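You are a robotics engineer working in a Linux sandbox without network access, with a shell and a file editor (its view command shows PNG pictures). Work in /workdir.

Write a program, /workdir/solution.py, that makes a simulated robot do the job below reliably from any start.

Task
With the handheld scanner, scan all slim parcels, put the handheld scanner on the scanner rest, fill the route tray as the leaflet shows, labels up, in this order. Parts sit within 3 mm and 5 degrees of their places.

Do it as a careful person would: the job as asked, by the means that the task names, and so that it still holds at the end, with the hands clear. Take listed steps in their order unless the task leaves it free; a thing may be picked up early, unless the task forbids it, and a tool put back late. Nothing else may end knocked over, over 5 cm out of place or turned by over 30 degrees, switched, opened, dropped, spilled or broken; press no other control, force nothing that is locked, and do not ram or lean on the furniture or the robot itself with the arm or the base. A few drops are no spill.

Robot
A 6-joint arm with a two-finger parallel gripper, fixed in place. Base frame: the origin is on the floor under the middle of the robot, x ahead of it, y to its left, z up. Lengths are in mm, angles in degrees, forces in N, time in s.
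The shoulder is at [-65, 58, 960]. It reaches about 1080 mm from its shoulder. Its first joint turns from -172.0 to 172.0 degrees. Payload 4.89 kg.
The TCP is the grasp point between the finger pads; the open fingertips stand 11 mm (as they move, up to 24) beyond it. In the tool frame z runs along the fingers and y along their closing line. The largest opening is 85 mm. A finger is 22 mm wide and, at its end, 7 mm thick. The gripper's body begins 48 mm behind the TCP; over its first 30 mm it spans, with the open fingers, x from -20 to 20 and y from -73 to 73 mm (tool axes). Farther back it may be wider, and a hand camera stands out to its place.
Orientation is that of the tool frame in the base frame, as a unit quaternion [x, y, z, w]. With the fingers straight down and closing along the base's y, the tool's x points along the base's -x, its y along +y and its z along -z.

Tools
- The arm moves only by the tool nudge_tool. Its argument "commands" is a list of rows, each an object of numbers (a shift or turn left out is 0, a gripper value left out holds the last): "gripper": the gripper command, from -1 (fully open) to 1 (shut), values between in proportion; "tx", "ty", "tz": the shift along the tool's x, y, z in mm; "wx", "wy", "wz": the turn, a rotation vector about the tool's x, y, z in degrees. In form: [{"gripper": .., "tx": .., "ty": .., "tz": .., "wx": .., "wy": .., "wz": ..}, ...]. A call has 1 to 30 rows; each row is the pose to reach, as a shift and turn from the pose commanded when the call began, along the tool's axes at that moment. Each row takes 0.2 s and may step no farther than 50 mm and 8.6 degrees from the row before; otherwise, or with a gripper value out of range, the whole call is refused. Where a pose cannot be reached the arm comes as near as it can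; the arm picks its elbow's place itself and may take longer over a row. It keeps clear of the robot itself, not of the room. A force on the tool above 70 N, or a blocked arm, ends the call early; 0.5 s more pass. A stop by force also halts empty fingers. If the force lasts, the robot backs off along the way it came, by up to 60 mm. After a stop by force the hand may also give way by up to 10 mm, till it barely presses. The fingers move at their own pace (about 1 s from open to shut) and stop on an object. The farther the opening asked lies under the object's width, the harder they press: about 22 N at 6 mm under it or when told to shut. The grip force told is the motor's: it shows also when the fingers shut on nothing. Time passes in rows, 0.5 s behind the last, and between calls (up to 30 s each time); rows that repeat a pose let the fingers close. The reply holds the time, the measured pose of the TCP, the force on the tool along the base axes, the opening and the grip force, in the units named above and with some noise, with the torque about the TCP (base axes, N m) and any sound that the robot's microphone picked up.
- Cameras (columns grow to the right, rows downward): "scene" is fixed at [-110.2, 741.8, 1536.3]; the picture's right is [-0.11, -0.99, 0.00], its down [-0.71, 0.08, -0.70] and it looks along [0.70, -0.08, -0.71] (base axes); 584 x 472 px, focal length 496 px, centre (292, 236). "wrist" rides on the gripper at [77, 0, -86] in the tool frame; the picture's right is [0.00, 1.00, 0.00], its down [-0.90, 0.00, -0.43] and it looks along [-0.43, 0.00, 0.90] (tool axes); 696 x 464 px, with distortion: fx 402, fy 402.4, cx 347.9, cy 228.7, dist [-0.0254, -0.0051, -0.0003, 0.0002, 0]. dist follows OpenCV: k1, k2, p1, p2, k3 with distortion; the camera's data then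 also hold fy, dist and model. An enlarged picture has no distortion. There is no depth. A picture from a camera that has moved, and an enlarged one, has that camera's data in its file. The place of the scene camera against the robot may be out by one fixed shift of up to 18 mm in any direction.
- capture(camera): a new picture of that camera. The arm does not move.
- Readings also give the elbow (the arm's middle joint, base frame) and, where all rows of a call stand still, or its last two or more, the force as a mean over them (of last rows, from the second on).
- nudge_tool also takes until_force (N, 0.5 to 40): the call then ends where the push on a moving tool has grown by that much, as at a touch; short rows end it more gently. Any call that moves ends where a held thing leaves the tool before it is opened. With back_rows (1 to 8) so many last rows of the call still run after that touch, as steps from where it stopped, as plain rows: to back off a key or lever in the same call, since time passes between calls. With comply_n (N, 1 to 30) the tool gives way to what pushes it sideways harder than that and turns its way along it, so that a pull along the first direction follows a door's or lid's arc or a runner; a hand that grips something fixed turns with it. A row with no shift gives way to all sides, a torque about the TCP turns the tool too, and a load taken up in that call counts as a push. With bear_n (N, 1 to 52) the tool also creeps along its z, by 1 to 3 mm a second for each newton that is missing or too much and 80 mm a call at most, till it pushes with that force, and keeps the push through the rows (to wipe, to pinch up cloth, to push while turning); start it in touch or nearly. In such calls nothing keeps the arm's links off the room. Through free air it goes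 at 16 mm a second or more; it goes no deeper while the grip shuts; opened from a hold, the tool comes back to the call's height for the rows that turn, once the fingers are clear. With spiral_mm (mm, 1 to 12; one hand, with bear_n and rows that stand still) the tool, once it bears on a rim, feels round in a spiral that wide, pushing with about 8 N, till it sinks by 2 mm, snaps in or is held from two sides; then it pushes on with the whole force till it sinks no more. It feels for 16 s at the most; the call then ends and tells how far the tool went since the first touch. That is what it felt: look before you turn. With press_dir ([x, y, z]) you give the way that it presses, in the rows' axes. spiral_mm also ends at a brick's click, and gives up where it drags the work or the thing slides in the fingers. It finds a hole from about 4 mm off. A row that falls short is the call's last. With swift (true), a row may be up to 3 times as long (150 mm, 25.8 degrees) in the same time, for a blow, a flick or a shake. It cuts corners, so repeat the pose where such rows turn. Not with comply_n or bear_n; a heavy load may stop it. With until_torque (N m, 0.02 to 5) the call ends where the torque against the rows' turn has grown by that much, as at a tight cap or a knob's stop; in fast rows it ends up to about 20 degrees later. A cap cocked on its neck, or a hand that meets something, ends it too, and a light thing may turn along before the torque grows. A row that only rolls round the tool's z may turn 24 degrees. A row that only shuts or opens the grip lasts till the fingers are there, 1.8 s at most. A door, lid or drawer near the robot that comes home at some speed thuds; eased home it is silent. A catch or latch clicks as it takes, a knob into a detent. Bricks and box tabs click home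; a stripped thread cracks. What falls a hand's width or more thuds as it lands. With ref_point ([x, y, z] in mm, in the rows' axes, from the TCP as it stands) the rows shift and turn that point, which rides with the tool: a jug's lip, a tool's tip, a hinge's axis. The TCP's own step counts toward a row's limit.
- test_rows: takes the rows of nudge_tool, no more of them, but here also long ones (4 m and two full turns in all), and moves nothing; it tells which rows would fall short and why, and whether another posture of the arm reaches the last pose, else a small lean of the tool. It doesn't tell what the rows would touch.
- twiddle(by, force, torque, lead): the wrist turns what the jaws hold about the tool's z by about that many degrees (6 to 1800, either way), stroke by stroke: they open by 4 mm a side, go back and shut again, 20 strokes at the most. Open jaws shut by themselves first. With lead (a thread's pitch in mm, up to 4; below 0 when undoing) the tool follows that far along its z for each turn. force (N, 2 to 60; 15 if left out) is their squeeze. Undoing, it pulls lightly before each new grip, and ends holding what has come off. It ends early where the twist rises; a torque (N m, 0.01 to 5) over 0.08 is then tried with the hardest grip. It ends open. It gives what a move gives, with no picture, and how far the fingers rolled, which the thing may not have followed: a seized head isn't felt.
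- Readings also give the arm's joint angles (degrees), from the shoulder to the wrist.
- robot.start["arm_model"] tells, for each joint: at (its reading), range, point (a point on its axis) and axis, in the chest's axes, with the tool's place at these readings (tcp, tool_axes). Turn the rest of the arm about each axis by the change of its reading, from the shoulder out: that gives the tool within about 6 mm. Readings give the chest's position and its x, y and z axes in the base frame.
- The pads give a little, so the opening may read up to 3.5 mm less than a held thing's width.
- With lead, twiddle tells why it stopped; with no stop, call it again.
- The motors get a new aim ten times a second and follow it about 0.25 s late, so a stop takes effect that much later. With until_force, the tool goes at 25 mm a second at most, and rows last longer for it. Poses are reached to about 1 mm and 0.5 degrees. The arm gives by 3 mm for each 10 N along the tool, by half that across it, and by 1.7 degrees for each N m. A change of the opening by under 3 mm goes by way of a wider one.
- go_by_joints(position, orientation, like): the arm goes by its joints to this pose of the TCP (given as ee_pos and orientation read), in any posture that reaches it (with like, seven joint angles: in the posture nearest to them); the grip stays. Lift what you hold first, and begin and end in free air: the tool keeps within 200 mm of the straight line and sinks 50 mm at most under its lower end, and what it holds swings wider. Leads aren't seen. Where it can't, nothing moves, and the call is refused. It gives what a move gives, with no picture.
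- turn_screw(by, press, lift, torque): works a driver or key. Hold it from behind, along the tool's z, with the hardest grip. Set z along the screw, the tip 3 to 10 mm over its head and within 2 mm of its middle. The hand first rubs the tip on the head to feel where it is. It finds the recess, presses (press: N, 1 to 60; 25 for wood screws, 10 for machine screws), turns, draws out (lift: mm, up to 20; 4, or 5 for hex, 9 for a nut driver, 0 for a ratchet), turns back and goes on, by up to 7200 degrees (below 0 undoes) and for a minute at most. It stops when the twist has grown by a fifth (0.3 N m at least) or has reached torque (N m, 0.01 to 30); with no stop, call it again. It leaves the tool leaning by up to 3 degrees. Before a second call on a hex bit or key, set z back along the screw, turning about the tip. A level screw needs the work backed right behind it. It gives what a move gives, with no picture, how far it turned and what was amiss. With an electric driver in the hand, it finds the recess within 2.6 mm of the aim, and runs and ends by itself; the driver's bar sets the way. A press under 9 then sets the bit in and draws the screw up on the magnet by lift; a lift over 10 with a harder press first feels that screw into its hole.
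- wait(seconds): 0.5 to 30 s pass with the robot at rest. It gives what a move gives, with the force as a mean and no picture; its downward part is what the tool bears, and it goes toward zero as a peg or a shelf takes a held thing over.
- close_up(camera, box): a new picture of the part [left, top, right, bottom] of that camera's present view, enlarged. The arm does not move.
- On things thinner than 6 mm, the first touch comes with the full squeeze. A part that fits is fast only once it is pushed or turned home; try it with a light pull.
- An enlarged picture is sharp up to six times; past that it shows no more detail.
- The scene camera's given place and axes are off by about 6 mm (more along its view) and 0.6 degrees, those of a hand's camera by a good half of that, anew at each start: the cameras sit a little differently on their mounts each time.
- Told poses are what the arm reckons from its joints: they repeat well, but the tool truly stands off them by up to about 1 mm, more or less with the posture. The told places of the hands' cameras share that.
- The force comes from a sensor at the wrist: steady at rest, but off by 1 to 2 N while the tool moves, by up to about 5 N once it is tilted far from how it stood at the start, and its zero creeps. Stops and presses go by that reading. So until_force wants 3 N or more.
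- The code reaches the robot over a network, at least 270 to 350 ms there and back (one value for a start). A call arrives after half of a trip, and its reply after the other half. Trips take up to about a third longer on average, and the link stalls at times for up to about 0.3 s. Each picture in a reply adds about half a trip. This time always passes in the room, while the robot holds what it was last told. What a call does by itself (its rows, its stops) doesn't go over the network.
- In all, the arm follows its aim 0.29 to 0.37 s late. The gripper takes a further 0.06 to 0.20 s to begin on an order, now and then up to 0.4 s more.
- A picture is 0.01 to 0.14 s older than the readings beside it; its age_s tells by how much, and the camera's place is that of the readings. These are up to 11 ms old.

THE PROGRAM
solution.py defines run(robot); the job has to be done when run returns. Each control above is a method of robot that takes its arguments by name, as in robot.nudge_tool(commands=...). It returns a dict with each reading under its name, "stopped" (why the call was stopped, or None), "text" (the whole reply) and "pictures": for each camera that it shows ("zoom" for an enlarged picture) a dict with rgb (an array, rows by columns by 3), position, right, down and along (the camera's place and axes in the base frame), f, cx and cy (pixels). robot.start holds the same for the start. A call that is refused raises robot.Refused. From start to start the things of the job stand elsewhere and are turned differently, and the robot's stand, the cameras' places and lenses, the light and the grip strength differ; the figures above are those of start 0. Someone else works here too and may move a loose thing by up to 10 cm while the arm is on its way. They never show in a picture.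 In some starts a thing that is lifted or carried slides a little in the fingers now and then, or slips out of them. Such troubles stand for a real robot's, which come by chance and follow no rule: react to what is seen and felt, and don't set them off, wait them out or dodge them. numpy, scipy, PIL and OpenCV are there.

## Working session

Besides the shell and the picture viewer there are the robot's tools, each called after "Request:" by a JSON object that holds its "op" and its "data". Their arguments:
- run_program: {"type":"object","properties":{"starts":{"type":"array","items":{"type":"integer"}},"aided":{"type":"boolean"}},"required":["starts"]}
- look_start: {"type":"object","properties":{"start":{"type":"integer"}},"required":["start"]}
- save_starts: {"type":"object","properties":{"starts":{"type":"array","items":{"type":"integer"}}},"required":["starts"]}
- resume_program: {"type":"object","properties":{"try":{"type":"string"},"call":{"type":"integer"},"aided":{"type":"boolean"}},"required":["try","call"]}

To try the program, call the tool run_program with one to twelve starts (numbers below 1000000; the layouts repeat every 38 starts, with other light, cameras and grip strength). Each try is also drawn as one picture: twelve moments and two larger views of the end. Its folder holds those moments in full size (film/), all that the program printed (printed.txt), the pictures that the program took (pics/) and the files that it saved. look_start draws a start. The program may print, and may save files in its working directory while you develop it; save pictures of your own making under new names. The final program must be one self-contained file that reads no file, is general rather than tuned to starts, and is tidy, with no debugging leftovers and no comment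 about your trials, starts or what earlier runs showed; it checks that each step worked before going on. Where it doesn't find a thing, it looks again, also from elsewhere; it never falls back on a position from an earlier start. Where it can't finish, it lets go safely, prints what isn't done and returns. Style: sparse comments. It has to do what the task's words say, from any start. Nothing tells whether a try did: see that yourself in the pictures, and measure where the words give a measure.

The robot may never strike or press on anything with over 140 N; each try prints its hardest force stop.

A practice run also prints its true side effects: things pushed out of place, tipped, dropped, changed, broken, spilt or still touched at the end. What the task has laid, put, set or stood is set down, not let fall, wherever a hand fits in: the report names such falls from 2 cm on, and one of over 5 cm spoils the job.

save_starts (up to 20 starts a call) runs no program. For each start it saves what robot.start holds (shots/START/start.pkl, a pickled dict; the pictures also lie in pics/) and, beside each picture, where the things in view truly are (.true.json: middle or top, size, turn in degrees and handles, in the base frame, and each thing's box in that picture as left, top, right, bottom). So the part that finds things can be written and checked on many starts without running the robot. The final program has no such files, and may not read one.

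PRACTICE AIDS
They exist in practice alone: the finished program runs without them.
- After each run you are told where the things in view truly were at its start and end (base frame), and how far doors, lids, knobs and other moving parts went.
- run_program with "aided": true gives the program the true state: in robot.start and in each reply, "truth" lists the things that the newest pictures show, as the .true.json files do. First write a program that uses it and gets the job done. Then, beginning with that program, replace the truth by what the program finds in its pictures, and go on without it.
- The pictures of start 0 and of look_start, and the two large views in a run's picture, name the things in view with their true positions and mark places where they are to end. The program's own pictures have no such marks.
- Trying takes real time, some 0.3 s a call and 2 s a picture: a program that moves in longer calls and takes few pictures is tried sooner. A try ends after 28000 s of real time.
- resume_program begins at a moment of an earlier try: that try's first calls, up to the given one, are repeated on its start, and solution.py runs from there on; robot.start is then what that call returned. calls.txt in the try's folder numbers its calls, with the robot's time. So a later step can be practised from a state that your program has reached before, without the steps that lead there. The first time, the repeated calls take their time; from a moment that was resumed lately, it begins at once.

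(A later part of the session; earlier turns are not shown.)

```bash
cd /workdir && ls && cat build.sh && wc -l src/*.py dev/*.py && cat src/10_base.py src/20_vision.py
```

```text
build.sh
dev
lg
mont.py
pics
runs
shots
solution.py
src
start0
tmp
#!/bin/sh
cd /workdir; cat src/*.py > solution.py
[ "$1" = dev ] && cat dev/debug.py >> solution.py
[ -n "$2" ] && cat "$2" >> solution.py
python3 -m py_compile solution.py && rm -rf __pycache__; wc -l solution.py
  106 src/10_base.py
  246 src/20_vision.py
  257 src/25_things.py
  117 src/30_arm.py
  425 src/40_job.py
   27 dev/cal5.py
   58 dev/debug.py
   25 dev/e1.py
   21 dev/exp.py
   33 dev/fake.py
   44 dev/ld.py
   58 dev/lib0.py
    3 dev/noscan.py
   10 dev/ocr.py
    6 dev/sub.py
   14 dev/t.py
   56 dev/v0.py
   16 dev/vis.py
 1522 total
"""Scan the slim parcels, put the scanner back and fill the route tray as the leaflet shows."""
from collections import namedtuple
from contextlib import suppress
from functools import partial
from itertools import product

import cv2
import numpy as np
from scipy.ndimage import gaussian_filter1d
from scipy.optimize import least_squares
from scipy.spatial.transform import Rotation

# Millimetres and degrees. A part's frame lies in the middle of its top face with x along its length.
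# The frames of tray and stand lie in the middle of their floors, x to the right and y to the back.
DESK = 750.0
TRAY_FLOOR, TRAY_DEPTH = DESK + 6, 30.0
BOARD_TOP = DESK + 8
SCANNER, DIVIDER, CARD = (160.0, 76.0, 19.5), (137.0, 4.0, 30.0), (70.0, 3.0, 75.0)
REST, PARKING = (90.0, -17.0, 71.5, 90.0), (72.0, 0.0, 19.5, 97.0)
DIVIDER_RACK, CARD_RACK = [(-60.0, y) for y in (-80.0, -40.0, 0.0, 40.0)], (-60.0, 80.0)
SLOTS, POCKET = [(-72.0, 38.0), (-72.0, -38.0), (72.0, 38.0), (72.0, -38.0)], (0.0, 121.0)
POCKET_DEPTH = 25.0

Kind = namedtuple("Kind", "size cell body tape")
PARCELS = {  # in the leaflet's order
    "K-37": Kind((122, 53, 62), (-72, -76), (64, 91, 65), (95, 71, 42)),
    "K-22": Kind((120, 52, 52), (-72, 0), (153, 154, 155), (138, 112, 58)),
    "K-14": Kind((124, 54, 58), (-72, 76), (118, 95, 63), (83, 60, 37)),
    "M-41": Kind((120, 53, 60), (72, -76), (43, 43, 47), (162, 97, 22)),
    "M-18": Kind((124, 52, 56), (72, 0), (115, 52, 45), (135, 108, 56)),
    "M-05": Kind((121, 54, 54), (72, 76), (145, 123, 46), (77, 58, 39)),
}
PAPER, BLUE, GREEN, WOOD = (178, 183, 195), (35, 62, 155), (125, 135, 105), (135, 105, 62)
SCREEN, YELLOW, BLACK, ORANGE = (65, 145, 230), (195, 160, 65), (25, 27, 32), (200, 85, 30)


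class Trouble(Exception):
    """A step did not go as it should."""


def twist(v):
    """A shift and a rotation vector as a 4x4 pose."""
    pose = np.eye(4)
    pose[:3, :3] = Rotation.from_rotvec(v[3:], degrees=True).as_matrix()
    pose[:3, 3] = v[:3]
    return pose


def untwist(pose):
    return np.r_[pose[:3, 3], Rotation.from_matrix(pose[:3, :3]).as_rotvec(degrees=True)]


def frame(x=0.0, y=0.0, z=0.0, yaw=0.0):
    return twist([x, y, z, 0, 0, yaw])


def pitch(angle):
    return twist([0, 0, 0, 0, angle, 0])


def roll(angle):
    return twist([0, 0, 0, angle, 0, 0])


def between(a, b):
    """Pose b in the frame of pose a."""
    return np.linalg.solve(a, b)


def blend(a, b, share):
    return a @ twist(untwist(between(a, b)) * share)


def apply(pose, points):
    return np.asarray(points, float) @ pose[:3, :3].T + pose[:3, 3]


def raised(pose, height):
    return frame(z=height) @ pose


def yaw_of(pose):
    return np.degrees(np.arctan2(-pose[0, 1], pose[1, 1]))


def near(a, b, distance, angle):
    v = untwist(between(a, b))
    return np.linalg.norm(v[:3]) <= distance and np.linalg.norm(v[3:]) <= angle


def corners(xs, ys, zs):
    return np.array(list(product(xs, ys, zs)), float)


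def box_distance(points, pose, size):
    """Signed distance from a box that hangs below a pose."""
    local = apply(np.linalg.inv(pose), points) + (0, 0, size[2] / 2)
    excess = np.abs(local) - np.divide(size, 2)
    return np.linalg.norm(np.maximum(excess, 0), axis=-1) + np.minimum(excess.max(-1), 0)


def fingertip(opening):
    """How far the fingertips stand beyond the TCP."""
    return np.sqrt(57.15 ** 2 - (opening / 2 - 5.5) ** 2) - 32.6


# ---------------------------------------------------------------- seeing

Edges = namedtuple("Edges", "points normals tangents contrast")
Fit = namedtuple("Fit", "pose share count")
FLAT, UPRIGHT, GRIPPED, FREE = [0, 1, 5], [0, 1, 2, 5], [0, 1, 2, 4, 5], [0, 1, 2, 3, 4, 5]  # axes that a fit may move
WIDE = (10.0, 5.0, 3.0, 1.5)  # how far edges are looked for, round by round, from a rough start


class View:
    """A picture and its camera. `mount` corrects the camera's told pose."""

    def __init__(self, picture, mount=np.eye(4)):
        self.rgb = np.asarray(picture["rgb"], np.float32)
        axes = np.column_stack([picture["right"], picture["down"], picture["along"]])
        self.told = np.eye(4)
        self.told[:3, :3] = Rotation.from_matrix(axes).as_matrix()
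        self.told[:3, 3] = picture["position"]
        self.pose = self.told @ mount
        self.focal = np.array([picture["f"], picture.get("fy", picture["f"])], float)
        self.centre = np.array([picture["cx"], picture["cy"]], float) - 0.5
        self.distortion = np.asarray(picture.get("dist", np.zeros(5)), float)
        self.clear = np.zeros(self.rgb.shape[:2], np.uint8)
        self.clear[2:-2, 2:-2] = 1

    def project(self, points, pose=None):
        pose = self.pose if pose is None else pose
        local = (points - pose[:3, 3]) @ pose[:3, :3]
        depth = np.maximum(local[..., 2], 1.0)
        x, y = local[..., 0] / depth, local[..., 1] / depth
        k1, k2, p1, p2, k3 = self.distortion
        r2 = np.minimum(x * x + y * y, 2.0)
        k = 1 + r2 * (k1 + r2 * (k2 + r2 * k3))
        bent = np.stack([x * k + 2 * p1 * x * y + p2 * (r2 + 2 * x * x),
                         y * k + 2 * p2 * x * y + p1 * (r2 + 2 * y * y)], -1)
        return np.clip(bent * self.focal + self.centre, -9999, 9999)

    def hide(self, points):
        """Marks what lies behind the convex hull of the points as not seen."""
        cv2.fillConvexPoly(self.clear, cv2.convexHull(self.project(points).round().astype(np.int32)), 0)

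    def hide_hand(self, tool, opening):
        tip, half = fingertip(opening), opening / 2
        for side in (-1, 1):
            self.hide(apply(tool, corners((-13, 13), (side * (half - 1), side * (half + 10)), (tip - 40, tip + 2))))
            self.hide(apply(tool, corners((-16, 16), (side * (half + 5), side * (half + 15)), (tip - 45, tip - 8))))
            self.hide(apply(tool, corners((-21, 21), (side * (half - 1), side * (half + 32)), (-55, tip - 37))))

    def sample(self, points, blur=0.0):
        """Colours at a 2-d array of points, and whether each is seen."""
        uv = self.project(points).astype(np.float32)
        rgb = cv2.GaussianBlur(self.rgb, (0, 0), blur) if blur > 0.4 else self.rgb
        return (cv2.remap(rgb, uv, None, cv2.INTER_CUBIC, borderMode=cv2.BORDER_REPLICATE),
                cv2.remap(self.clear, uv, None, cv2.INTER_NEAREST) > 0)

    def flat(self, pose, half_x, half_y, step):
        """The picture laid on the xy plane of a pose: columns along x, rows along y."""
        x, y = np.meshgrid(np.arange(-half_x, half_x + step / 2, step), np.arange(-half_y, half_y + step / 2, step))
        pixels = step * self.focal[0] / np.linalg.norm(pose[:3, 3] - self.pose[:3, 3])
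        return self.sample(apply(pose, np.stack([x, y, 0 * x], -1)), 0.4 * pixels)


def tone(rgb):
    return np.log(np.maximum(rgb, 0) + 25.0).astype(np.float32)


def woodiness(rgb):
    shade = tone(rgb)
    return np.clip(shade[..., :1] - shade[..., 1:2], 0.0, 0.12)


def whiteness(rgb):
    return tone(rgb).min(-1, keepdims=True)


def orangeness(rgb):
    shade = tone(rgb)
    return np.clip(shade[..., :1] - shade[..., 1:2], 0.2, 0.6)


def paint(patches, step):
    """Draws (x, y, width, height, colour) patches; the first one sets the size."""
    half = [int(side / 2 / step) for side in patches[0][2:4]]
    x, y = np.meshgrid(*((np.arange((2 * n + 1) * 4) - (4 * n + 1.5)) * step / 4 for n in half))
    canvas = np.zeros(x.shape + (3,), np.float32) + np.float32(patches[0][4])
    for cx, cy, width, height, colour in patches[1:]:
        canvas[(abs(x - cx) <= width / 2) & (abs(y - cy) <= height / 2)] = colour
    return cv2.resize(canvas, None, fx=0.25, fy=0.25, interpolation=cv2.INTER_AREA)


def search(view, around, radius, turns, patches, step, feature=tone):
    """The best few matches of a flat pattern near a pose, as (score, pose)."""
    pattern = feature(paint(patches, step))
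    rows, columns, reach = pattern.shape[0] // 2, pattern.shape[1] // 2, round(radius / step)
    matches = []
    for turn in turns:
        pose = around @ frame(yaw=turn)
        rgb, seen = view.flat(pose, (columns + reach) * step, (rows + reach) * step, step)
        if seen.sum() < rows * columns:
            continue
        weight = cv2.GaussianBlur(seen.astype(np.float32), (0, 0), 4)[..., None] + 1e-3
        nearby = cv2.GaussianBlur(rgb * seen[..., None], (0, 0), 4) + 1e-3 * rgb[seen].mean(0)
        rgb[~seen] = (nearby / weight)[~seen]
        scores = np.nan_to_num(cv2.matchTemplate(feature(rgb), pattern, cv2.TM_CCOEFF_NORMED))
        scores[cv2.blur(seen.astype(np.float32), pattern.shape[1::-1])[rows:-rows, columns:-columns] < 0.55] = 0
        peaks = (scores == cv2.dilate(scores, np.ones((9, 9)))) & (scores > 0.25)
        matches += [(scores[row, column], pose, (column - reach) * step, (row - reach) * step)
                    for row, column in zip(*np.nonzero(peaks))]
    best = []
    for score, pose, x, y in sorted(matches, key=lambda match: -match[0])[:150]:
        pose = pose @ frame(x, y)
        if len(best) < 6 and not any(near(pose, other, 25, 40) for _, other in best):
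            best.append((score, pose))
    return best


def lettering(code):
    """A code in bold letters as the scanner shows it."""
    cells = []
    for letter in code:
        canvas = np.zeros((140, 140), np.uint8)
        cv2.putText(canvas, letter, (20, 110), cv2.FONT_HERSHEY_SIMPLEX, 3.5, 255, 14)
        x, y, width, height = cv2.boundingRect(canvas)
        glyph = canvas[y:y + height, x:x + width]
        if letter == "-":
            glyph = np.pad(glyph, ((3 * height, 3 * height // 2), (0, 0)))
        if letter == "1":
            glyph = np.pad(glyph, ((0, 0), (0, width // 2)))
            glyph[-14:] = 255
        ink, left, right = {"-": (12, 2, 1), "M": (32, 3, 3)}.get(letter, (30, 3, 0) if letter.isalpha() else (22, 2, 1))
        cells.append(np.pad(cv2.resize(glyph, (ink, 32), interpolation=cv2.INTER_AREA), ((3, 3), (left, right))))
    return np.float32(np.hstack(cells))


def read_code(band, codes):
    """Which of the codes stands in a picture of white text on blue, or None."""
    text = cv2.GaussianBlur(band[..., 0], (0, 0), 1.5)

    def score(code):
        letters = cv2.GaussianBlur(lettering(code), (0, 0), 2.0)
        return max(cv2.matchTemplate(text, cv2.resize(letters, None, fx=size, fy=size), cv2.TM_CCOEFF_NORMED).max()
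                   for size in (0.94, 0.97, 1.0, 1.03, 1.06))

    best = max(codes, key=score)
    return best if score(best) > 0.78 else None


def line(start, end, normal, inner, outer, spacing=3.0):
    """Sample points on an edge whose colour goes from inner to outer along the normal."""
    start, end = np.asarray(start, float), np.asarray(end, float)
    length = np.linalg.norm(end - start)
    count = max(3, int(length / spacing))
    contrast = np.subtract(inner, outer)
    return Edges(np.linspace(start, end, count), np.tile(np.asarray(normal, float), (count, 1)),
                 np.tile((end - start) / length, (count, 1)), np.tile(contrast / np.linalg.norm(contrast), (count, 1)))


def join(parts):
    return Edges(*(np.concatenate(field) for field in zip(*parts)))


def outline(x, y, width, height, inner, outer, top=0.0, bottom=None, eye=None, spacing=3.0):
    """A rectangle's edges. With an eye it is the top of a box: the edges that face the eye are taken at its bottom, if any."""
    parts = []
    for nx, ny in ((1, 0), (-1, 0), (0, 1), (0, -1)):
        middle = np.array([x + nx * width / 2, y + ny * height / 2, top])
        if eye is not None and (eye - middle) @ (nx, ny, 0) > (2 if bottom is None else 0):
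            if bottom is None:
                continue
            middle[2] = bottom
        half = (height if nx else width) / 2
        along = np.array([ny, nx, 0]) * (half - min(2.5, half * 0.6))
        parts.append(line(middle - along, middle + along, (nx, ny, 0), inner, outer, spacing))
    return join(parts)


def find_edges(view, pose, edges, reach):
    """Looks for each edge point within reach (mm): (seen, found, pixels, normals in the picture)."""
    points, normals = apply(pose, edges.points), edges.normals @ pose[:3, :3].T
    pixels = view.project(points)
    along = view.project(points + edges.tangents @ pose[:3, :3].T) - pixels
    across = np.stack([along[:, 1], -along[:, 0]], 1)
    across /= np.linalg.norm(across, axis=1, keepdims=True) + 1e-9
    scale = np.abs(((view.project(points + normals) - pixels) * across).sum(1))
    step = 0.33 / np.maximum(scale, 0.05)
    count = int(np.clip(reach / np.median(step), 4, 150)) + 5
    offsets = np.arange(-count, count + 1) * step[:, None]
    rgb, seen = view.sample(points[:, None] + offsets[..., None] * normals[:, None])
    profile = np.einsum("ijk,ik->ij", rgb, edges.contrast)
    slope = -gaussian_filter1d(profile, 2.5, axis=1, order=1) * seen
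    slope, offsets = slope[:, 4:-4], offsets[:, 4:-4]
    peaks = (slope[:, 1:-1] >= slope[:, :-2]) & (slope[:, 1:-1] > slope[:, 2:])
    nearness = 1 - 0.5 * np.linspace(-1, 1, peaks.shape[1]) ** 2
    best = np.argmax(slope[:, 1:-1] * peaks * nearness, 1) + 1
    rows = np.arange(len(best))
    before, peak, after = (slope[rows, best + k] for k in (-1, 0, 1))
    shift = offsets[rows, best] + step * 0.5 * (before - after) / np.minimum(before - 2 * peak + after, -1e-6)
    seen = seen[:, count - 4:count + 5].all(1) & (scale > 0.15)
    found = seen & peaks[rows, best - 1] & (peak > 0.8)
    return seen, found, view.project(points + shift[:, None] * normals), across


def fit(view, pose, model, free=FLAT, reaches=(6.0, 3.0, 1.5)):
    """Moves a pose until the edges of model(eye) lie on the picture's."""
    first = pose
    for reach in reaches:
        edges = model(between(pose, view.pose)[:3, 3])
        seen, found, pixels, across = find_edges(view, pose, edges, reach)
        if found.sum() < 12:
            return Fit(pose, 0.0, 0)

        def moved(values, start=pose):
            v = np.zeros(6)
            v[free] = values
            return start @ twist(v)

        def misses(values):
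            shown = view.project(apply(moved(values), edges.points[found]))
            return np.r_[((shown - pixels[found]) * across[found]).sum(1), 0.05 * values]

        result = least_squares(misses, np.zeros(len(free)), loss="cauchy", f_scale=reach / 4, x_scale=1.0)
        pose = moved(result.x)
    per_mm = view.focal[0] / np.linalg.norm(pose[:3, 3] - view.pose[:3, 3])
    matched = edges.normals[found][np.abs(result.fun[:found.sum()]) < max(1.0, 0.55 * per_mm)]
    shares = np.square(matched).sum(0) / np.maximum(np.square(edges.normals[seen]).sum(0), 3)
    share = min(shares[axis] for axis in (0, 1) if axis in free)
    return Fit(pose, share * near(first, pose, 3 * reaches[0], 30), len(matched))


def calibrate(views, poses, start, edges):
    """The camera's true seat on the hand and the target's pose, from views of one level target."""
    values = np.zeros(9)
    for reach in (3.0, 1.5):
        sightings = [find_edges(view, pose, edges, reach) for view, pose in zip(views, poses)]

        def misses(v):
            points, mount = apply(start @ frame(v[6], v[7], 0, v[8]), edges.points), twist(v[:6])
            return np.concatenate([((view.project(points[found], view.told @ mount) - pixels[found]) * across[found]).sum(1)
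                                   for view, (_, found, pixels, across) in zip(views, sightings)] + [0.3 * v[3:6]])

        values = least_squares(misses, values, loss="soft_l1", f_scale=reach / 4).x
        poses = [start @ frame(values[6], values[7], 0, values[8])] * len(views)
        for view in views:
            view.pose = view.told @ twist(values[:6])
    return twist(values[:6]), poses[0]
```

```bash
cd /workdir && cat src/25_things.py
```

```text
# ---------------------------------------------------------------- the things

class Thing:
    """Something that the program finds, with its last known pose."""
    free = free_from_afar = UPRIGHT
    radius = 220.0  # of the search in one picture
    least = (0.4, 30)  # share (along each axis) and number of edge points that have to match
    spare, lift = 14.0, 50.0  # added opening of the fingers; height from which it is approached
    play, turns = (2.0, 2.0, 5.0), (0, 180)  # how far from its place it may sit, and which ways round
    descent = [(5.0, 5.0)]  # (height, step) stages of lowering it

    def __init__(self, name, size):
        self.name, self.size, self.pose = name, size, None

    def edges(self, eye):
        raise NotImplementedError

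    def candidates(self, view, around, radius):
        return []

    def confirm(self, view, pose):
        """The pose if the picture shows this very thing there, or None."""
        return pose

    def shift_to(self, pose):
        self.pose = pose

    def track(self, view, start=None, free=None, reaches=(6.0, 3.0, 1.5)):
        """Refines the pose from a picture; tells whether the thing was seen."""
        result = fit(view, self.pose if start is None else start, self.edges, free or self.free, reaches)
        pose = self.confirm(view, result.pose) if result.share > self.least[0] and result.count >= self.least[1] else None
        if pose is not None:
            self.shift_to(pose)
        return pose is not None

    def find(self, view, around, free=None):
        return any(self.track(view, pose, free or self.free_from_afar, WIDE)
                   for _, pose in self.candidates(view, around, self.radius))

    def levels(self):
        """The heights at which its frame may lie: on the desk or a floor, on the tray's rim, on the parcels."""
        return [DESK + support + self.size[2] for support in (4, 36, 60)]

    def track_in_hand(self, view, pose):
        starts = (raised(pose, -down) @ pitch(angle) for down, angle in product((0, 10), (0, -8, 8)))
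        return any(self.track(view, start, GRIPPED, WIDE) for start in starts)

    def ways_in(self, place):
        """The poses in which it may be let go on a place, the best first."""
        return [place @ frame(yaw=turn) for turn in self.turns]

    def sits_at(self, place, leeway=1.0):
        misses = (untwist(between(place @ frame(yaw=turn), self.pose)) for turn in self.turns)
        return any(np.linalg.norm(miss[:3] / self.play) <= leeway and np.linalg.norm(miss[3:]) <= 2.5 for miss in misses)

    def hull(self):
        length, width, height = self.size
        return corners((-length / 2 - 2, length / 2 + 2), (-width / 2 - 2, width / 2 + 2), (1, -height))


class Holder(Thing):
    """Tray or stand; what it holds goes along with it, hides some edges and adds its own."""
    free = free_from_afar = FLAT
    least = (0.35, 50)
    fixtures = []

    def __init__(self, name):
        super().__init__(name, None)
        self.parts = {}

    def shift_to(self, pose):
        self.pose = pose
        for part, place in self.parts.items():
            part.pose = pose @ place

    def solids(self, without=None):
        return self.fixtures + [(place, part.size) for part, place in self.parts.items() if part is not without]

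    def with_parts(self, edges, eye):
        groups = [(None, edges)]
        for part, place in self.parts.items():
            own = part.edges(apply(np.linalg.inv(place), eye))
            turn = place[:3, :3].T
            groups.append((part, Edges(apply(place, own.points), own.normals @ turn, own.tangents @ turn, own.contrast)))
        kept = []
        for part, group in groups:
            rays = eye - group.points
            rays /= np.linalg.norm(rays, axis=1, keepdims=True)
            path = group.points[:, None] + rays[:, None] * np.arange(4, 90, 5)[:, None]
            clear = np.ones(len(rays), bool)
            for place, size in self.solids(part):
                clear &= box_distance(path, place, size).min(1) > 1.5
            kept.append(Edges(*(field[clear] for field in group)))
        return join(kept)


class Tray(Holder):
    fixtures = ([(frame(x, 0, TRAY_DEPTH), (4, 232, TRAY_DEPTH)) for x in (-144, 0, 144)]
                + [(frame(0, y, TRAY_DEPTH), (292, 4, TRAY_DEPTH)) for y in (-114, 114)])
    pattern = ([(0, 0, 330, 280, GREEN), (0, 0, 296, 236, BLUE), (*POCKET, 78, 12, BLUE)]
               + [(*kind.cell, 70, 30, (130, 135, 145)) for kind in PARCELS.values()])

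    def levels(self):
        return [TRAY_FLOOR]

    def confirm(self, view, pose):
        return frame(*pose[:2, 3], TRAY_FLOOR, yaw_of(pose))

    @staticmethod
    def labels():
        return join([outline(*kind.cell, 70.3, 30.4, PAPER, BLUE) for kind in PARCELS.values()])

    def edges(self, eye):
        return join([self.with_parts(self.labels(), eye),
                     outline(0, 0, 292, 232, BLUE, GREEN, TRAY_DEPTH - 0.5, -6, eye, 5)])

    @staticmethod
    def facing(view, pose):
        """The pose, turned so that the pocket lies at its back."""
        def blueness(turn):
            rgb, seen = view.flat(pose @ frame(yaw=turn) @ frame(*POCKET, TRAY_DEPTH), 35, 3, 1.0)
            return np.mean((tone(rgb) @ (-1, 0, 1) > 0.25) * seen + 0.5 * ~seen)

        return pose @ frame(yaw=max((0, 180), key=blueness))

    def candidates(self, view, around, radius, turns=range(-45, 46, 5)):
        middle = raised(around, 9)
        return [(score, raised(pose, -9)) for score, pose in search(view, middle, radius, turns, self.pattern, 6)]


class Stand(Holder):
    fixtures = [(frame(90, -17, 52), (76, 100, 52))]
    pattern = [(0, 0, 310, 250, GREEN), (0, 0, 270, 210, WOOD), (100, -17, 90, 180, (130, 122, 85))]

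    def levels(self):
        return [BOARD_TOP]

    def edges(self, eye):
        return self.with_parts(outline(0, 0, 270, 210, (1, 0, 0), (0, 0.8, 0.2), 0, -8, eye), eye)

    def candidates(self, view, around, radius):
        return search(view, around, radius, range(-45, 46, 5), self.pattern, 5, woodiness)


class Scanner(Thing):
    turns = (0,)
    pattern = [(0, 0, 156, 76, BLACK), (2.6, 0, 103, 60, SCREEN), (36, 0, 8, 54, (160, 190, 235)),
               (-59, 0, 11, 24, YELLOW)]

    def edges(self, eye):
        return join([outline(2.6, 0, 102.6, 59.4, SCREEN, BLACK), outline(-59, 0, 11.3, 24, YELLOW, BLACK, 1.5)])

    def candidates(self, view, around, radius):
        return search(view, around, radius, range(-180, 180, 8), self.pattern, 4)

    def shown_code(self, view):
        band, _ = view.flat(self.pose @ frame(-3, 14, 0, -90), 14.5, 7, 0.225)
        return read_code(band[::-1], PARCELS)


class Sheet(Thing):
    """A thin part that stands on its edge."""
    free_from_afar, radius, least = FLAT, 125.0, (0.4, 8)
    spare, lift = 11.0, 45.0

    def edges(self, eye):
        return outline(0, 0, *self.size[:2], self.contrast, (0, 0, 0), eye=eye)

    def candidates(self, view, around, radius):
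        """Matches the far edge of its top, which looks the same however much of its face is seen."""
        away = around[:2, 3] - view.pose[:2, 3]
        turns = np.degrees(np.arctan2(-away[0], away[1])) - yaw_of(around) + np.arange(-90, 90, 2.5)
        pattern = [(0, 0, self.size[0] + 20, 9, BLUE), (0, -3, self.size[0], 4, self.colour)]
        matches = search(view, around, radius, turns, pattern, 1.5, self.feature)
        return sorted([(score, pose @ frame(y=-3)) for score, pose in matches if score > 0.75],
                      key=lambda match: np.linalg.norm(match[1][:2, 3] - self.pose[:2, 3]))

    def confirm(self, view, pose):
        """Checks that its top stands out all along, and keeps it facing as it did."""
        eye = between(pose, view.pose)[:3, 3]
        rgb, seen = view.flat(pose @ frame(y=-np.copysign(3, eye[1])), self.size[0] / 2 - 3, 3, 3.0)
        contrast = np.sign(eye[1]) * (self.feature(rgb[-1]) - self.feature(rgb[0]))[seen[0] & seen[-1]]
        if contrast.size and np.median(contrast) < 0.1:
            return None
        return pose if pose[:3, 0] @ self.pose[:3, 0] > 0 else pose @ frame(yaw=180)

    def track_in_hand(self, view, pose):
        """Seen edge-on it shows only its sideways place; the opening tells that it is held."""
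        if not self.track(view, pose, [1], (2.0, 1.5)):
            self.pose = pose
        return True


class Divider(Sheet):
    colour, contrast, feature = PAPER, (0.3, 0.3, 0.9), staticmethod(whiteness)
    play = (3.5, 3.0, 3.0)
    descent = [(TRAY_DEPTH + 4, 4.0), (TRAY_DEPTH - 10, 1.0)]


class Card(Sheet):
    colour, contrast, feature = ORANGE, (0.75, -0.6, -0.2), staticmethod(orangeness)
    play, turns = (3.5, 6.5, 4.0), (0,)
    descent = [(POCKET_DEPTH + 4, 4.0), (POCKET_DEPTH - 8, 1.0)]

    def ways_in(self, place):
        """Where the pocket is too far for an upright hand, the card goes in leaning and then slides home."""
        above_mouth = self.size[2] - POCKET_DEPTH + 4
        return [place @ frame(z=-above_mouth) @ roll(lean) @ frame(z=above_mouth) for lean in range(9)]


class Parcel(Thing):
    lift = 72.0
    print_marks = [(0, 11, 38, 9, (110, 112, 120)), (-14, -2.5, 17, 9, (95, 97, 105)), (21, -16, 18, 8, (115, 117, 125))]

    def __init__(self, code):
        self.code, self.kind = code, PARCELS[code]
        super().__init__(f"parcel {code}", self.kind.size)
        body, tape, reach = self.kind.body, self.kind.tape, self.size[0] / 2 - 3
        lines = []
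        for side in (-1, 1):
            lines += [line((side * 33, -11, 0), (side * 33, 11, 0), (side, 0, 0), PAPER, tape, 1.5),
                      line((-30, side * 24.5, 0), (30, side * 24.5, 0), (0, side, 0), PAPER, body)]
            for end in (-1, 1):
                lines += [line((end * 36, side * 13, 0), (end * reach, side * 13, 0), (0, side, 0), tape, body, 2),
                          line((end * 33, side * 15, 0), (end * 33, side * 22, 0), (end, 0, 0), PAPER, body, 1.5)]
        self.lines = join(lines)

    def edges(self, eye):
        return self.lines

    def candidates(self, view, around, radius):
        length, width, _ = self.size
        pattern = [(0, 0, length - 2, width - 1, self.kind.body), (0, 0, length, 26, self.kind.tape),
                   (0, 0, 66, 49, PAPER), (0, 0, 56, 40, (150, 154, 165))]
        return search(view, around, radius, range(-88, 89, 8), pattern, 4)

    def confirm(self, view, pose):
        """Checks the colours and turns the frame so that the label's print stands upright."""
        rgb, seen = view.flat(pose, 56, 23, 1.0)
        x, y = np.meshgrid(np.abs(np.arange(-56, 57)), np.abs(np.arange(-23, 24)))
        areas = [seen & area for area in (x < 31, (x > 37) & (y > 15), (x > 37) & (y < 11))]
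        if min(area.sum() for area in areas) < 40:
            return None
        paper = np.percentile(rgb[areas[0]], 85, axis=0)
        colours = tone(np.array([np.median(rgb[area], axis=0) for area in areas[1:]]) * PAPER / paper)

        def misfit(code):
            difference = colours - tone(np.array([PARCELS[code].body, PARCELS[code].tape]))
            return difference.var(axis=1) @ (1, 0.3) + 0.05 * difference[0].mean() ** 2

        if min(PARCELS, key=misfit) != self.code or misfit(self.code) > 0.03:
            return None
        marks = paint([(0, 0, 112, 46, PAPER)] + self.print_marks, 1.0)[..., 1]
        upright = np.corrcoef((marks - marks[::-1, ::-1])[areas[0]], rgb[..., 1][areas[0]])[0, 1] >= 0
        return pose if upright else pose @ frame(yaw=180)
```

```bash
cd /workdir && cat src/30_arm.py && cat dev/debug.py dev/fake.py dev/noscan.py dev/ld.py dev/sub.py lg
```

```text
# ---------------------------------------------------------------- the arm

DOWN = pitch(180)
ARM_ROOT = np.array([60.0, 0.0, 960.0])
FULL_OPENING = 85.0


def posture(tool):
    """The arm's stretch and the angles of its first and last joint for a pose of the tool."""
    wrist = tool[:3, 3] - 242 * tool[:3, 2] - ARM_ROOT
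    first = np.arctan2(wrist[1], wrist[0]) - np.arcsin(min(1.0, 134 / np.hypot(*wrist[:2])))
    ahead = np.array([np.cos(first), np.sin(first), 0])
    link = np.cross(tool[:3, 2], (-ahead[1], ahead[0], 0))
    link /= np.linalg.norm(link)
    end = wrist - 100 * link
    last = np.arctan2(tool[:3, 1] @ link, -tool[:3, 0] @ link)
    return np.hypot(end @ ahead, end[2]), np.degrees(first), np.degrees(last)


def reachable(tool):
    stretch, _, last = posture(tool)
    return stretch <= 813 and abs(last) <= 171


def drawn_in(tool):
    """The pose, brought towards the robot until it lies well within reach."""
    outward = tool[:2, 3] - ARM_ROOT[:2]
    for _ in range(100):
        if posture(tool)[0] <= 800:
            break
        tool = frame(*(-5 * outward / np.linalg.norm(outward))) @ tool
    return tool


def swing(start, goal):
    """Waypoints between two poses that turn the last joint within its range."""
    yaws = []
    for pose in (start, goal):
        _, first, last = posture(pose)
        yaws.append(yaw_of(pose) + 360 * round((first - last - yaw_of(pose)) / 360))
    leans = [frame(yaw=-yaw) @ frame(*-pose[:3, 3]) @ pose for yaw, pose in zip(yaws, (start, goal))]
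    count = 2 + int(abs(yaws[1] - yaws[0]) / 30)
    return [drawn_in(frame(*(start[:3, 3] + (goal[:3, 3] - start[:3, 3]) * share), yaws[0] + (yaws[1] - yaws[0]) * share)
                     @ blend(*leans, share)) for share in np.linspace(0, 1, count + 1)]


def hand_points(opening):
    """Points on the outside of fingers, gripper body and camera, in the tool frame."""
    half, tip = opening / 2, fingertip(opening)
    profile = np.array([(11, half + 7, tip), (11, half + 8, tip - 12), (8, half + 14, tip - 20), (8, half + 23, tip - 37),
                        (14, half + 33, tip - 49), (20, max(64, half + 33), -66)])
    flank = np.concatenate([np.linspace(a, b, 4) for a, b in zip(profile, profile[1:])])
    return np.concatenate([flank * (x, y, 1) for x in (-1, 0, 1) for y in (-1, 1)]
                          + [corners((-60, -40), (-30, -15, 0, 15, 30), (-60,)),
                             corners((62, 95), (-25, 0, 25), (-75,)), corners((-20, 20), (-15, 0, 15), (-48,))])


class Arm:
    def __init__(self, robot):
        self.robot = robot
        self.mount = np.eye(4)
        self.take(robot.start)
        self.aim = self.pose
        self.tool_from_camera = between(View(robot.start["pictures"]["wrist"]).told, self.pose)

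    def take(self, reply):
        self.pose = np.eye(4)
        self.pose[:3, :3] = Rotation.from_quat(reply["orientation"]).as_matrix()
        self.pose[:3, 3] = reply["ee_pos"]
        self.opening, self.stopped = reply["width"], reply["stopped"]

    def follow(self, goals, step, **options):
        """Goes through the poses; tells whether it came to the last without a stop."""
        poses, start = [], self.aim
        for goal in goals:
            turn = np.linalg.norm(untwist(between(start, goal))[3:])
            count = int(np.ceil(max(np.linalg.norm(goal[:3, 3] - start[:3, 3]) / step, turn / 7, 1e-3)))
            poses += [blend(start, goal, (k + 1) / count) for k in range(count)]
            start = goal
        for first in range(0, len(poses), 20):
            part = poses[first:first + 20]
            rows = [dict(zip(("tx", "ty", "tz", "wx", "wy", "wz"), untwist(between(self.aim, pose)).tolist()))
                    for pose in part + [part[-1]]]
            self.take(self.robot.nudge_tool(commands=rows, **options))
            if self.stopped or not near(self.pose, part[-1], 15, 3):
                self.aim = self.pose
                return False
            self.aim = blend(part[-1], self.pose, 0.35)  # works off the servos' offset without chasing their scatter
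        return True

    def move(self, *goals, step=30.0):
        if not self.follow(goals, step):
            raise Trouble(f"the arm stopped short ({self.stopped or 'out of reach'})")

    def settle(self, goal):
        for _ in range(3):
            if not near(self.pose, goal, 0.5, 0.25):
                self.move(goal, step=10)

    def feel(self, goal, step, force=4.0):
        """Goes towards a pose until it touches; tells how far it stayed from it."""
        self.follow([goal], step, until_force=force)
        return np.linalg.norm(self.pose[:3, 3] - goal[:3, 3])

    def grip(self, opening):
        command = float(np.clip(1 - 2 * opening / FULL_OPENING, -1, 1))
        self.take(self.robot.nudge_tool(commands=[{"gripper": command}]))
        if self.stopped:
            self.aim = self.pose

    def view(self):
        view = View(self.robot.capture(camera="wrist")["pictures"]["wrist"], self.mount)
        self.pose = view.told @ self.tool_from_camera
        view.hide_hand(self.pose, self.opening)
        return view




# ================= development only =================
import time as _time
np.set_printoptions(precision=2, suppress=True, linewidth=200)
_S = dict(clock=0, truth={}, n=-2, shots=0)
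_print = print
_log = open('log.txt', 'w')
def log(*a): _print(*a, file=_log, flush=True)
def print(*a): log('!!', *a); _print(f"[{_S['n']}]", *a)
_View = View.__init__
def _vinit(self, picture, mount=np.eye(4)):
    _S['n'] += 1; _View(self, picture, mount)
View.__init__ = _vinit
_take = Arm.take
def take(self, reply):
    _S['clock'] = reply['clock']; _S['n'] += 1; _S['reply'] = reply
    if reply['stopped']: log(f"      [{_S['n']} t={reply['clock']:.0f}] STOP {reply['stopped'][:52]} F={np.array(reply['wrist_force'])} at {np.array(reply['ee_pos'])} w={reply['width']}")
    for l in reply['text'].split('\n'):
        if 'heard' in l and 'click' not in l or 'short' in l: log(f"      [{_S['n']} t={reply['clock']:.0f}] {l}")
    return _take(self, reply)
Arm.take = take
def _xyz(T): return np.r_[T[:3, 3], yaw_of(T)]
_fit = fit
def fit(view, pose, model, free=FLAT, reaches=(6.0, 3.0, 1.5)):
    r = _fit(view, pose, model, free, reaches); _S['fit'] = r; return r
_track = Thing.track
def track(self, view, start=None, free=None, reaches=(6.0, 3.0, 1.5)):
    p0 = self.pose if start is None else start
    ok = _track(self, view, start, free, reaches); r = _S['fit']
    log(f"    [{_S['n']}] track {self.name} {'ok' if ok else 'FAIL'} d={untwist(between(p0, r.pose))} share={r.share:.2f} n={r.count} at {_xyz(r.pose)}")
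    return ok
Thing.track = track
_feel = Arm.feel
def feel(self, goal, step, force=4.0):
    d = _feel(self, goal, step, force)
    log(f"    [{_S['n']}] feel step {step} left {between(frame(*goal[:3,3]), self.pose)[:3,3]} F={np.array(_S['reply']['wrist_force'])} w={self.opening}")
    return d
Arm.feel = feel
_grip = Arm.grip
def grip(self, opening):
    _grip(self, opening)
    if opening == 0: log(f"    [{_S['n']}] shut w={self.opening} f={_S['reply']['finger_force']}")
Arm.grip = grip
def _wrap(cls, name, show):
    f = getattr(cls, name)
    def g(self, *a, **k):
        r = f(self, *a, **k); log(f"  [{_S['n']} t={_S['clock']:.0f}] {name}: {show(self, a, r)}"); return r
    setattr(cls, name, g)
_wrap(Job, 'calibrate_camera', lambda s, a, r: f"{untwist(s.arm.mount)} tray {_xyz(s.tray.pose)}")
_wrap(Job, 'choose', lambda s, a, r: f"{a[0].name} grip {r[0].closing[:3,3]} z {r[0].closing[:3,2]} x {r[0].closing[0,0]:.1f} place {untwist(r[1])}")
_wrap(Job, 'aim_at', lambda s, a, r: f"{a[0].code} -> {r}")
_sits = Thing.sits_at
def sits_at(self, place, leeway=1.0):
    r = _sits(self, place, leeway)
    if near(place, self.pose, 30, 999): log(f"  [{_S['n']} t={_S['clock']:.0f}] sits: {self.name} {r} {untwist(between(place, self.pose))}")
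    return r
Thing.sits_at = sits_at
# emulates troubles: things set down mid-way, and beliefs shifted as if someone had moved the thing
Job.scan_parcels = lambda self: None
Job.return_scanner = lambda self: None
_rng = np.random.default_rng(int(time_seed := __import__('time').time()))
def _shove(thing):
    a = _rng.uniform(0, 6.28); d = _rng.uniform(50, 100)
    if np.sin(a) > 0.3: a = -a
    P = _J.tray.pose
    thing.shift_to(frame(*(P[:3, :3] @ (d * np.cos(a), d * np.sin(a), 0))) @ thing.pose @ frame(yaw=_rng.uniform(-15, 15)))
    log('  FAKE shove', thing.name, d)
_done = set()
_carry = Job.carry_over
def carry_over(self, place):
    global _J; _J = self; th = self.load
    spots = {'divider 1': (175, -150, -6, 15), 'divider 3': (70, -70, 0, 0), 'route card': (72, 0, 0, 5), 'parcel K-37': (0, -175, -6, 20), 'parcel K-22': (70, 30, 30, 60)}
    if th.name in spots and th.name not in _done:
        _done.add(th.name); x, y, z, a = spots[th.name]
        T = self.tray.pose @ frame(x, y, z + th.size[2], a + yaw_of(self.way)); self.travel(raised(self.tool_for(T), th.lift + 30)); self.set_down(T)
        self.load = th; self.arm.grip(0); self.travel(frame(-40, 50, 60) @ self.arm.pose)
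        raise Trouble('FAKE drop')
    if th.name in ('divider 2', 'parcel K-14', 'parcel M-18') and th.name not in _done:
        _done.add(th.name); _shove(self.tray)
    return _carry(self, place)
Job.carry_over = carry_over
_appr = Job.approach
def approach(self, thing, grips, place):
    global _J; _J = self
    if ('a', thing.name) not in _done:
        _done.add(('a', thing.name))
        if thing.name == 'divider 4': _shove(self.stand)
        if thing.name == 'parcel M-41': _shove(thing)
    return _appr(self, thing, grips, place)
Job.approach = approach
Job.scan_parcels = lambda self: None
Job.return_scanner = lambda self: None
ATTEMPTS = 3
import json, glob, pickle, sys, time
sys.path.insert(0,'/workdir')
from mont import mont
for _f in sorted(glob.glob('/workdir/src/*.py')): exec(open(_f).read())
np.set_printoptions(precision=2,suppress=True,linewidth=200)
def load(path):
    d=json.load(open(path[:-4]+'.json')); d={k:(np.array(v) if isinstance(v,list) else v) for k,v in d.items()}
    d['rgb']=cv2.imread(path)[:,:,::-1].copy(); return d
def xyz(T): return np.r_[T[:3,3],yaw_of(T)]
def tool_of(v):
    C=np.eye(4); C[:3,:3]=np.array([[0,1,0],[-.9024,0,-.4309],[-.4309,0,.9024]]).T; C[:3,3]=76.7,0,-86.4
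    return v.told@np.linalg.inv(C)
def bgr(im,gain=1): return np.clip(im*gain,0,255).astype(np.uint8)[:,:,::-1].copy()
def overlay(v,items,s=1):
    im=bgr(v.rgb); im[v.clear==0]//=2
    im=cv2.resize(im,None,fx=s,fy=s,interpolation=cv2.INTER_CUBIC)
    for T,model in items:
        for u in (v.project(apply(T,model(between(T,v.pose)[:3,3]).points))+.5)*s-.5:
            cv2.circle(im,(int(round(u[0])),int(round(u[1]))),1 if s>1 else 0,(0,0,255),-1)
    return im
def truths(s): return json.load(open(f'/workdir/shots/{s}/pics/000_scene.true.json'))['things']
def pic(run,call):
    "the picture file taken by a call"
    D=rdir(run)
    caps=[int(l.split()[0]) for l in open(D+'/calls.txt') if 'capture' in l or 'close_up' in l]
    fs=sorted(f for f in glob.glob(D+'/pics/*.png') if not f.split('/')[-1].startswith('000'))
    fs.sort(key=lambda f:int(f.split('/')[-1].split('_')[0]))
    return fs[caps.index(call)]
def mount_of(run):
    import re
    l=[l for l in open(rdir(run)+'/log.txt') if 'calibrate_camera' in l][0]
    return twist([float(x) for x in re.findall(r': \[(.*?)\]',l)[0].split()])
def view_of(run,call,w=None):
    v=View(load(pic(run,call)),mount_of(run))
    if w is not None: v.hide_hand(tool_of(v),w)
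    return v
def marks(v,pose,model,reach=1.5,s=1,gain=1):
    e=model(between(pose,v.pose)[:3,3]); seen,found,px,ac=find_edges(v,pose,e,reach)
    u=v.project(apply(pose,e.points)); r=np.abs(((u-px)*ac).sum(1))
    im=bgr(v.rgb,gain); im[v.clear==0]=im[v.clear==0]*0.6; im=cv2.resize(im,None,fx=s,fy=s,interpolation=cv2.INTER_CUBIC)
    for a,se,fo,rr in zip(u,seen,found,r):
        if se: cv2.circle(im,tuple(np.round((a+.5)*s-.5).astype(int)),1,(0,255,0) if fo and rr<.8 else (0,255,255) if fo else (0,0,255),-1)
    return im
def rdir(run): return f'/workdir/runs/{run}' if isinstance(run,str) else glob.glob(f'/workdir/runs/{run:03d}_*')[0]
def sub(p,pairs):
    s=open(p).read()
    for a,b in pairs:
        assert a in s,a
        s=s.replace(a,b)
    open(p,'w').write(s)
#!/bin/sh
# lg run from to
grep -v "FAIL.*share=0.0" runs/$1*/log.txt | awk -v a=$2 -v b=$3 '{ if (match($0,/\[[0-9]+/)) { s=substr($0,RSTART+1,RLENGTH-1)+0; if ($0 !~ /^!!/) n=s } if (n>=a && n<=b) print }' | sed 's/  */ /g; s/stopped in //; s/the force on the tool changed by.*F=/touch F=/' | cut -c1-190
```

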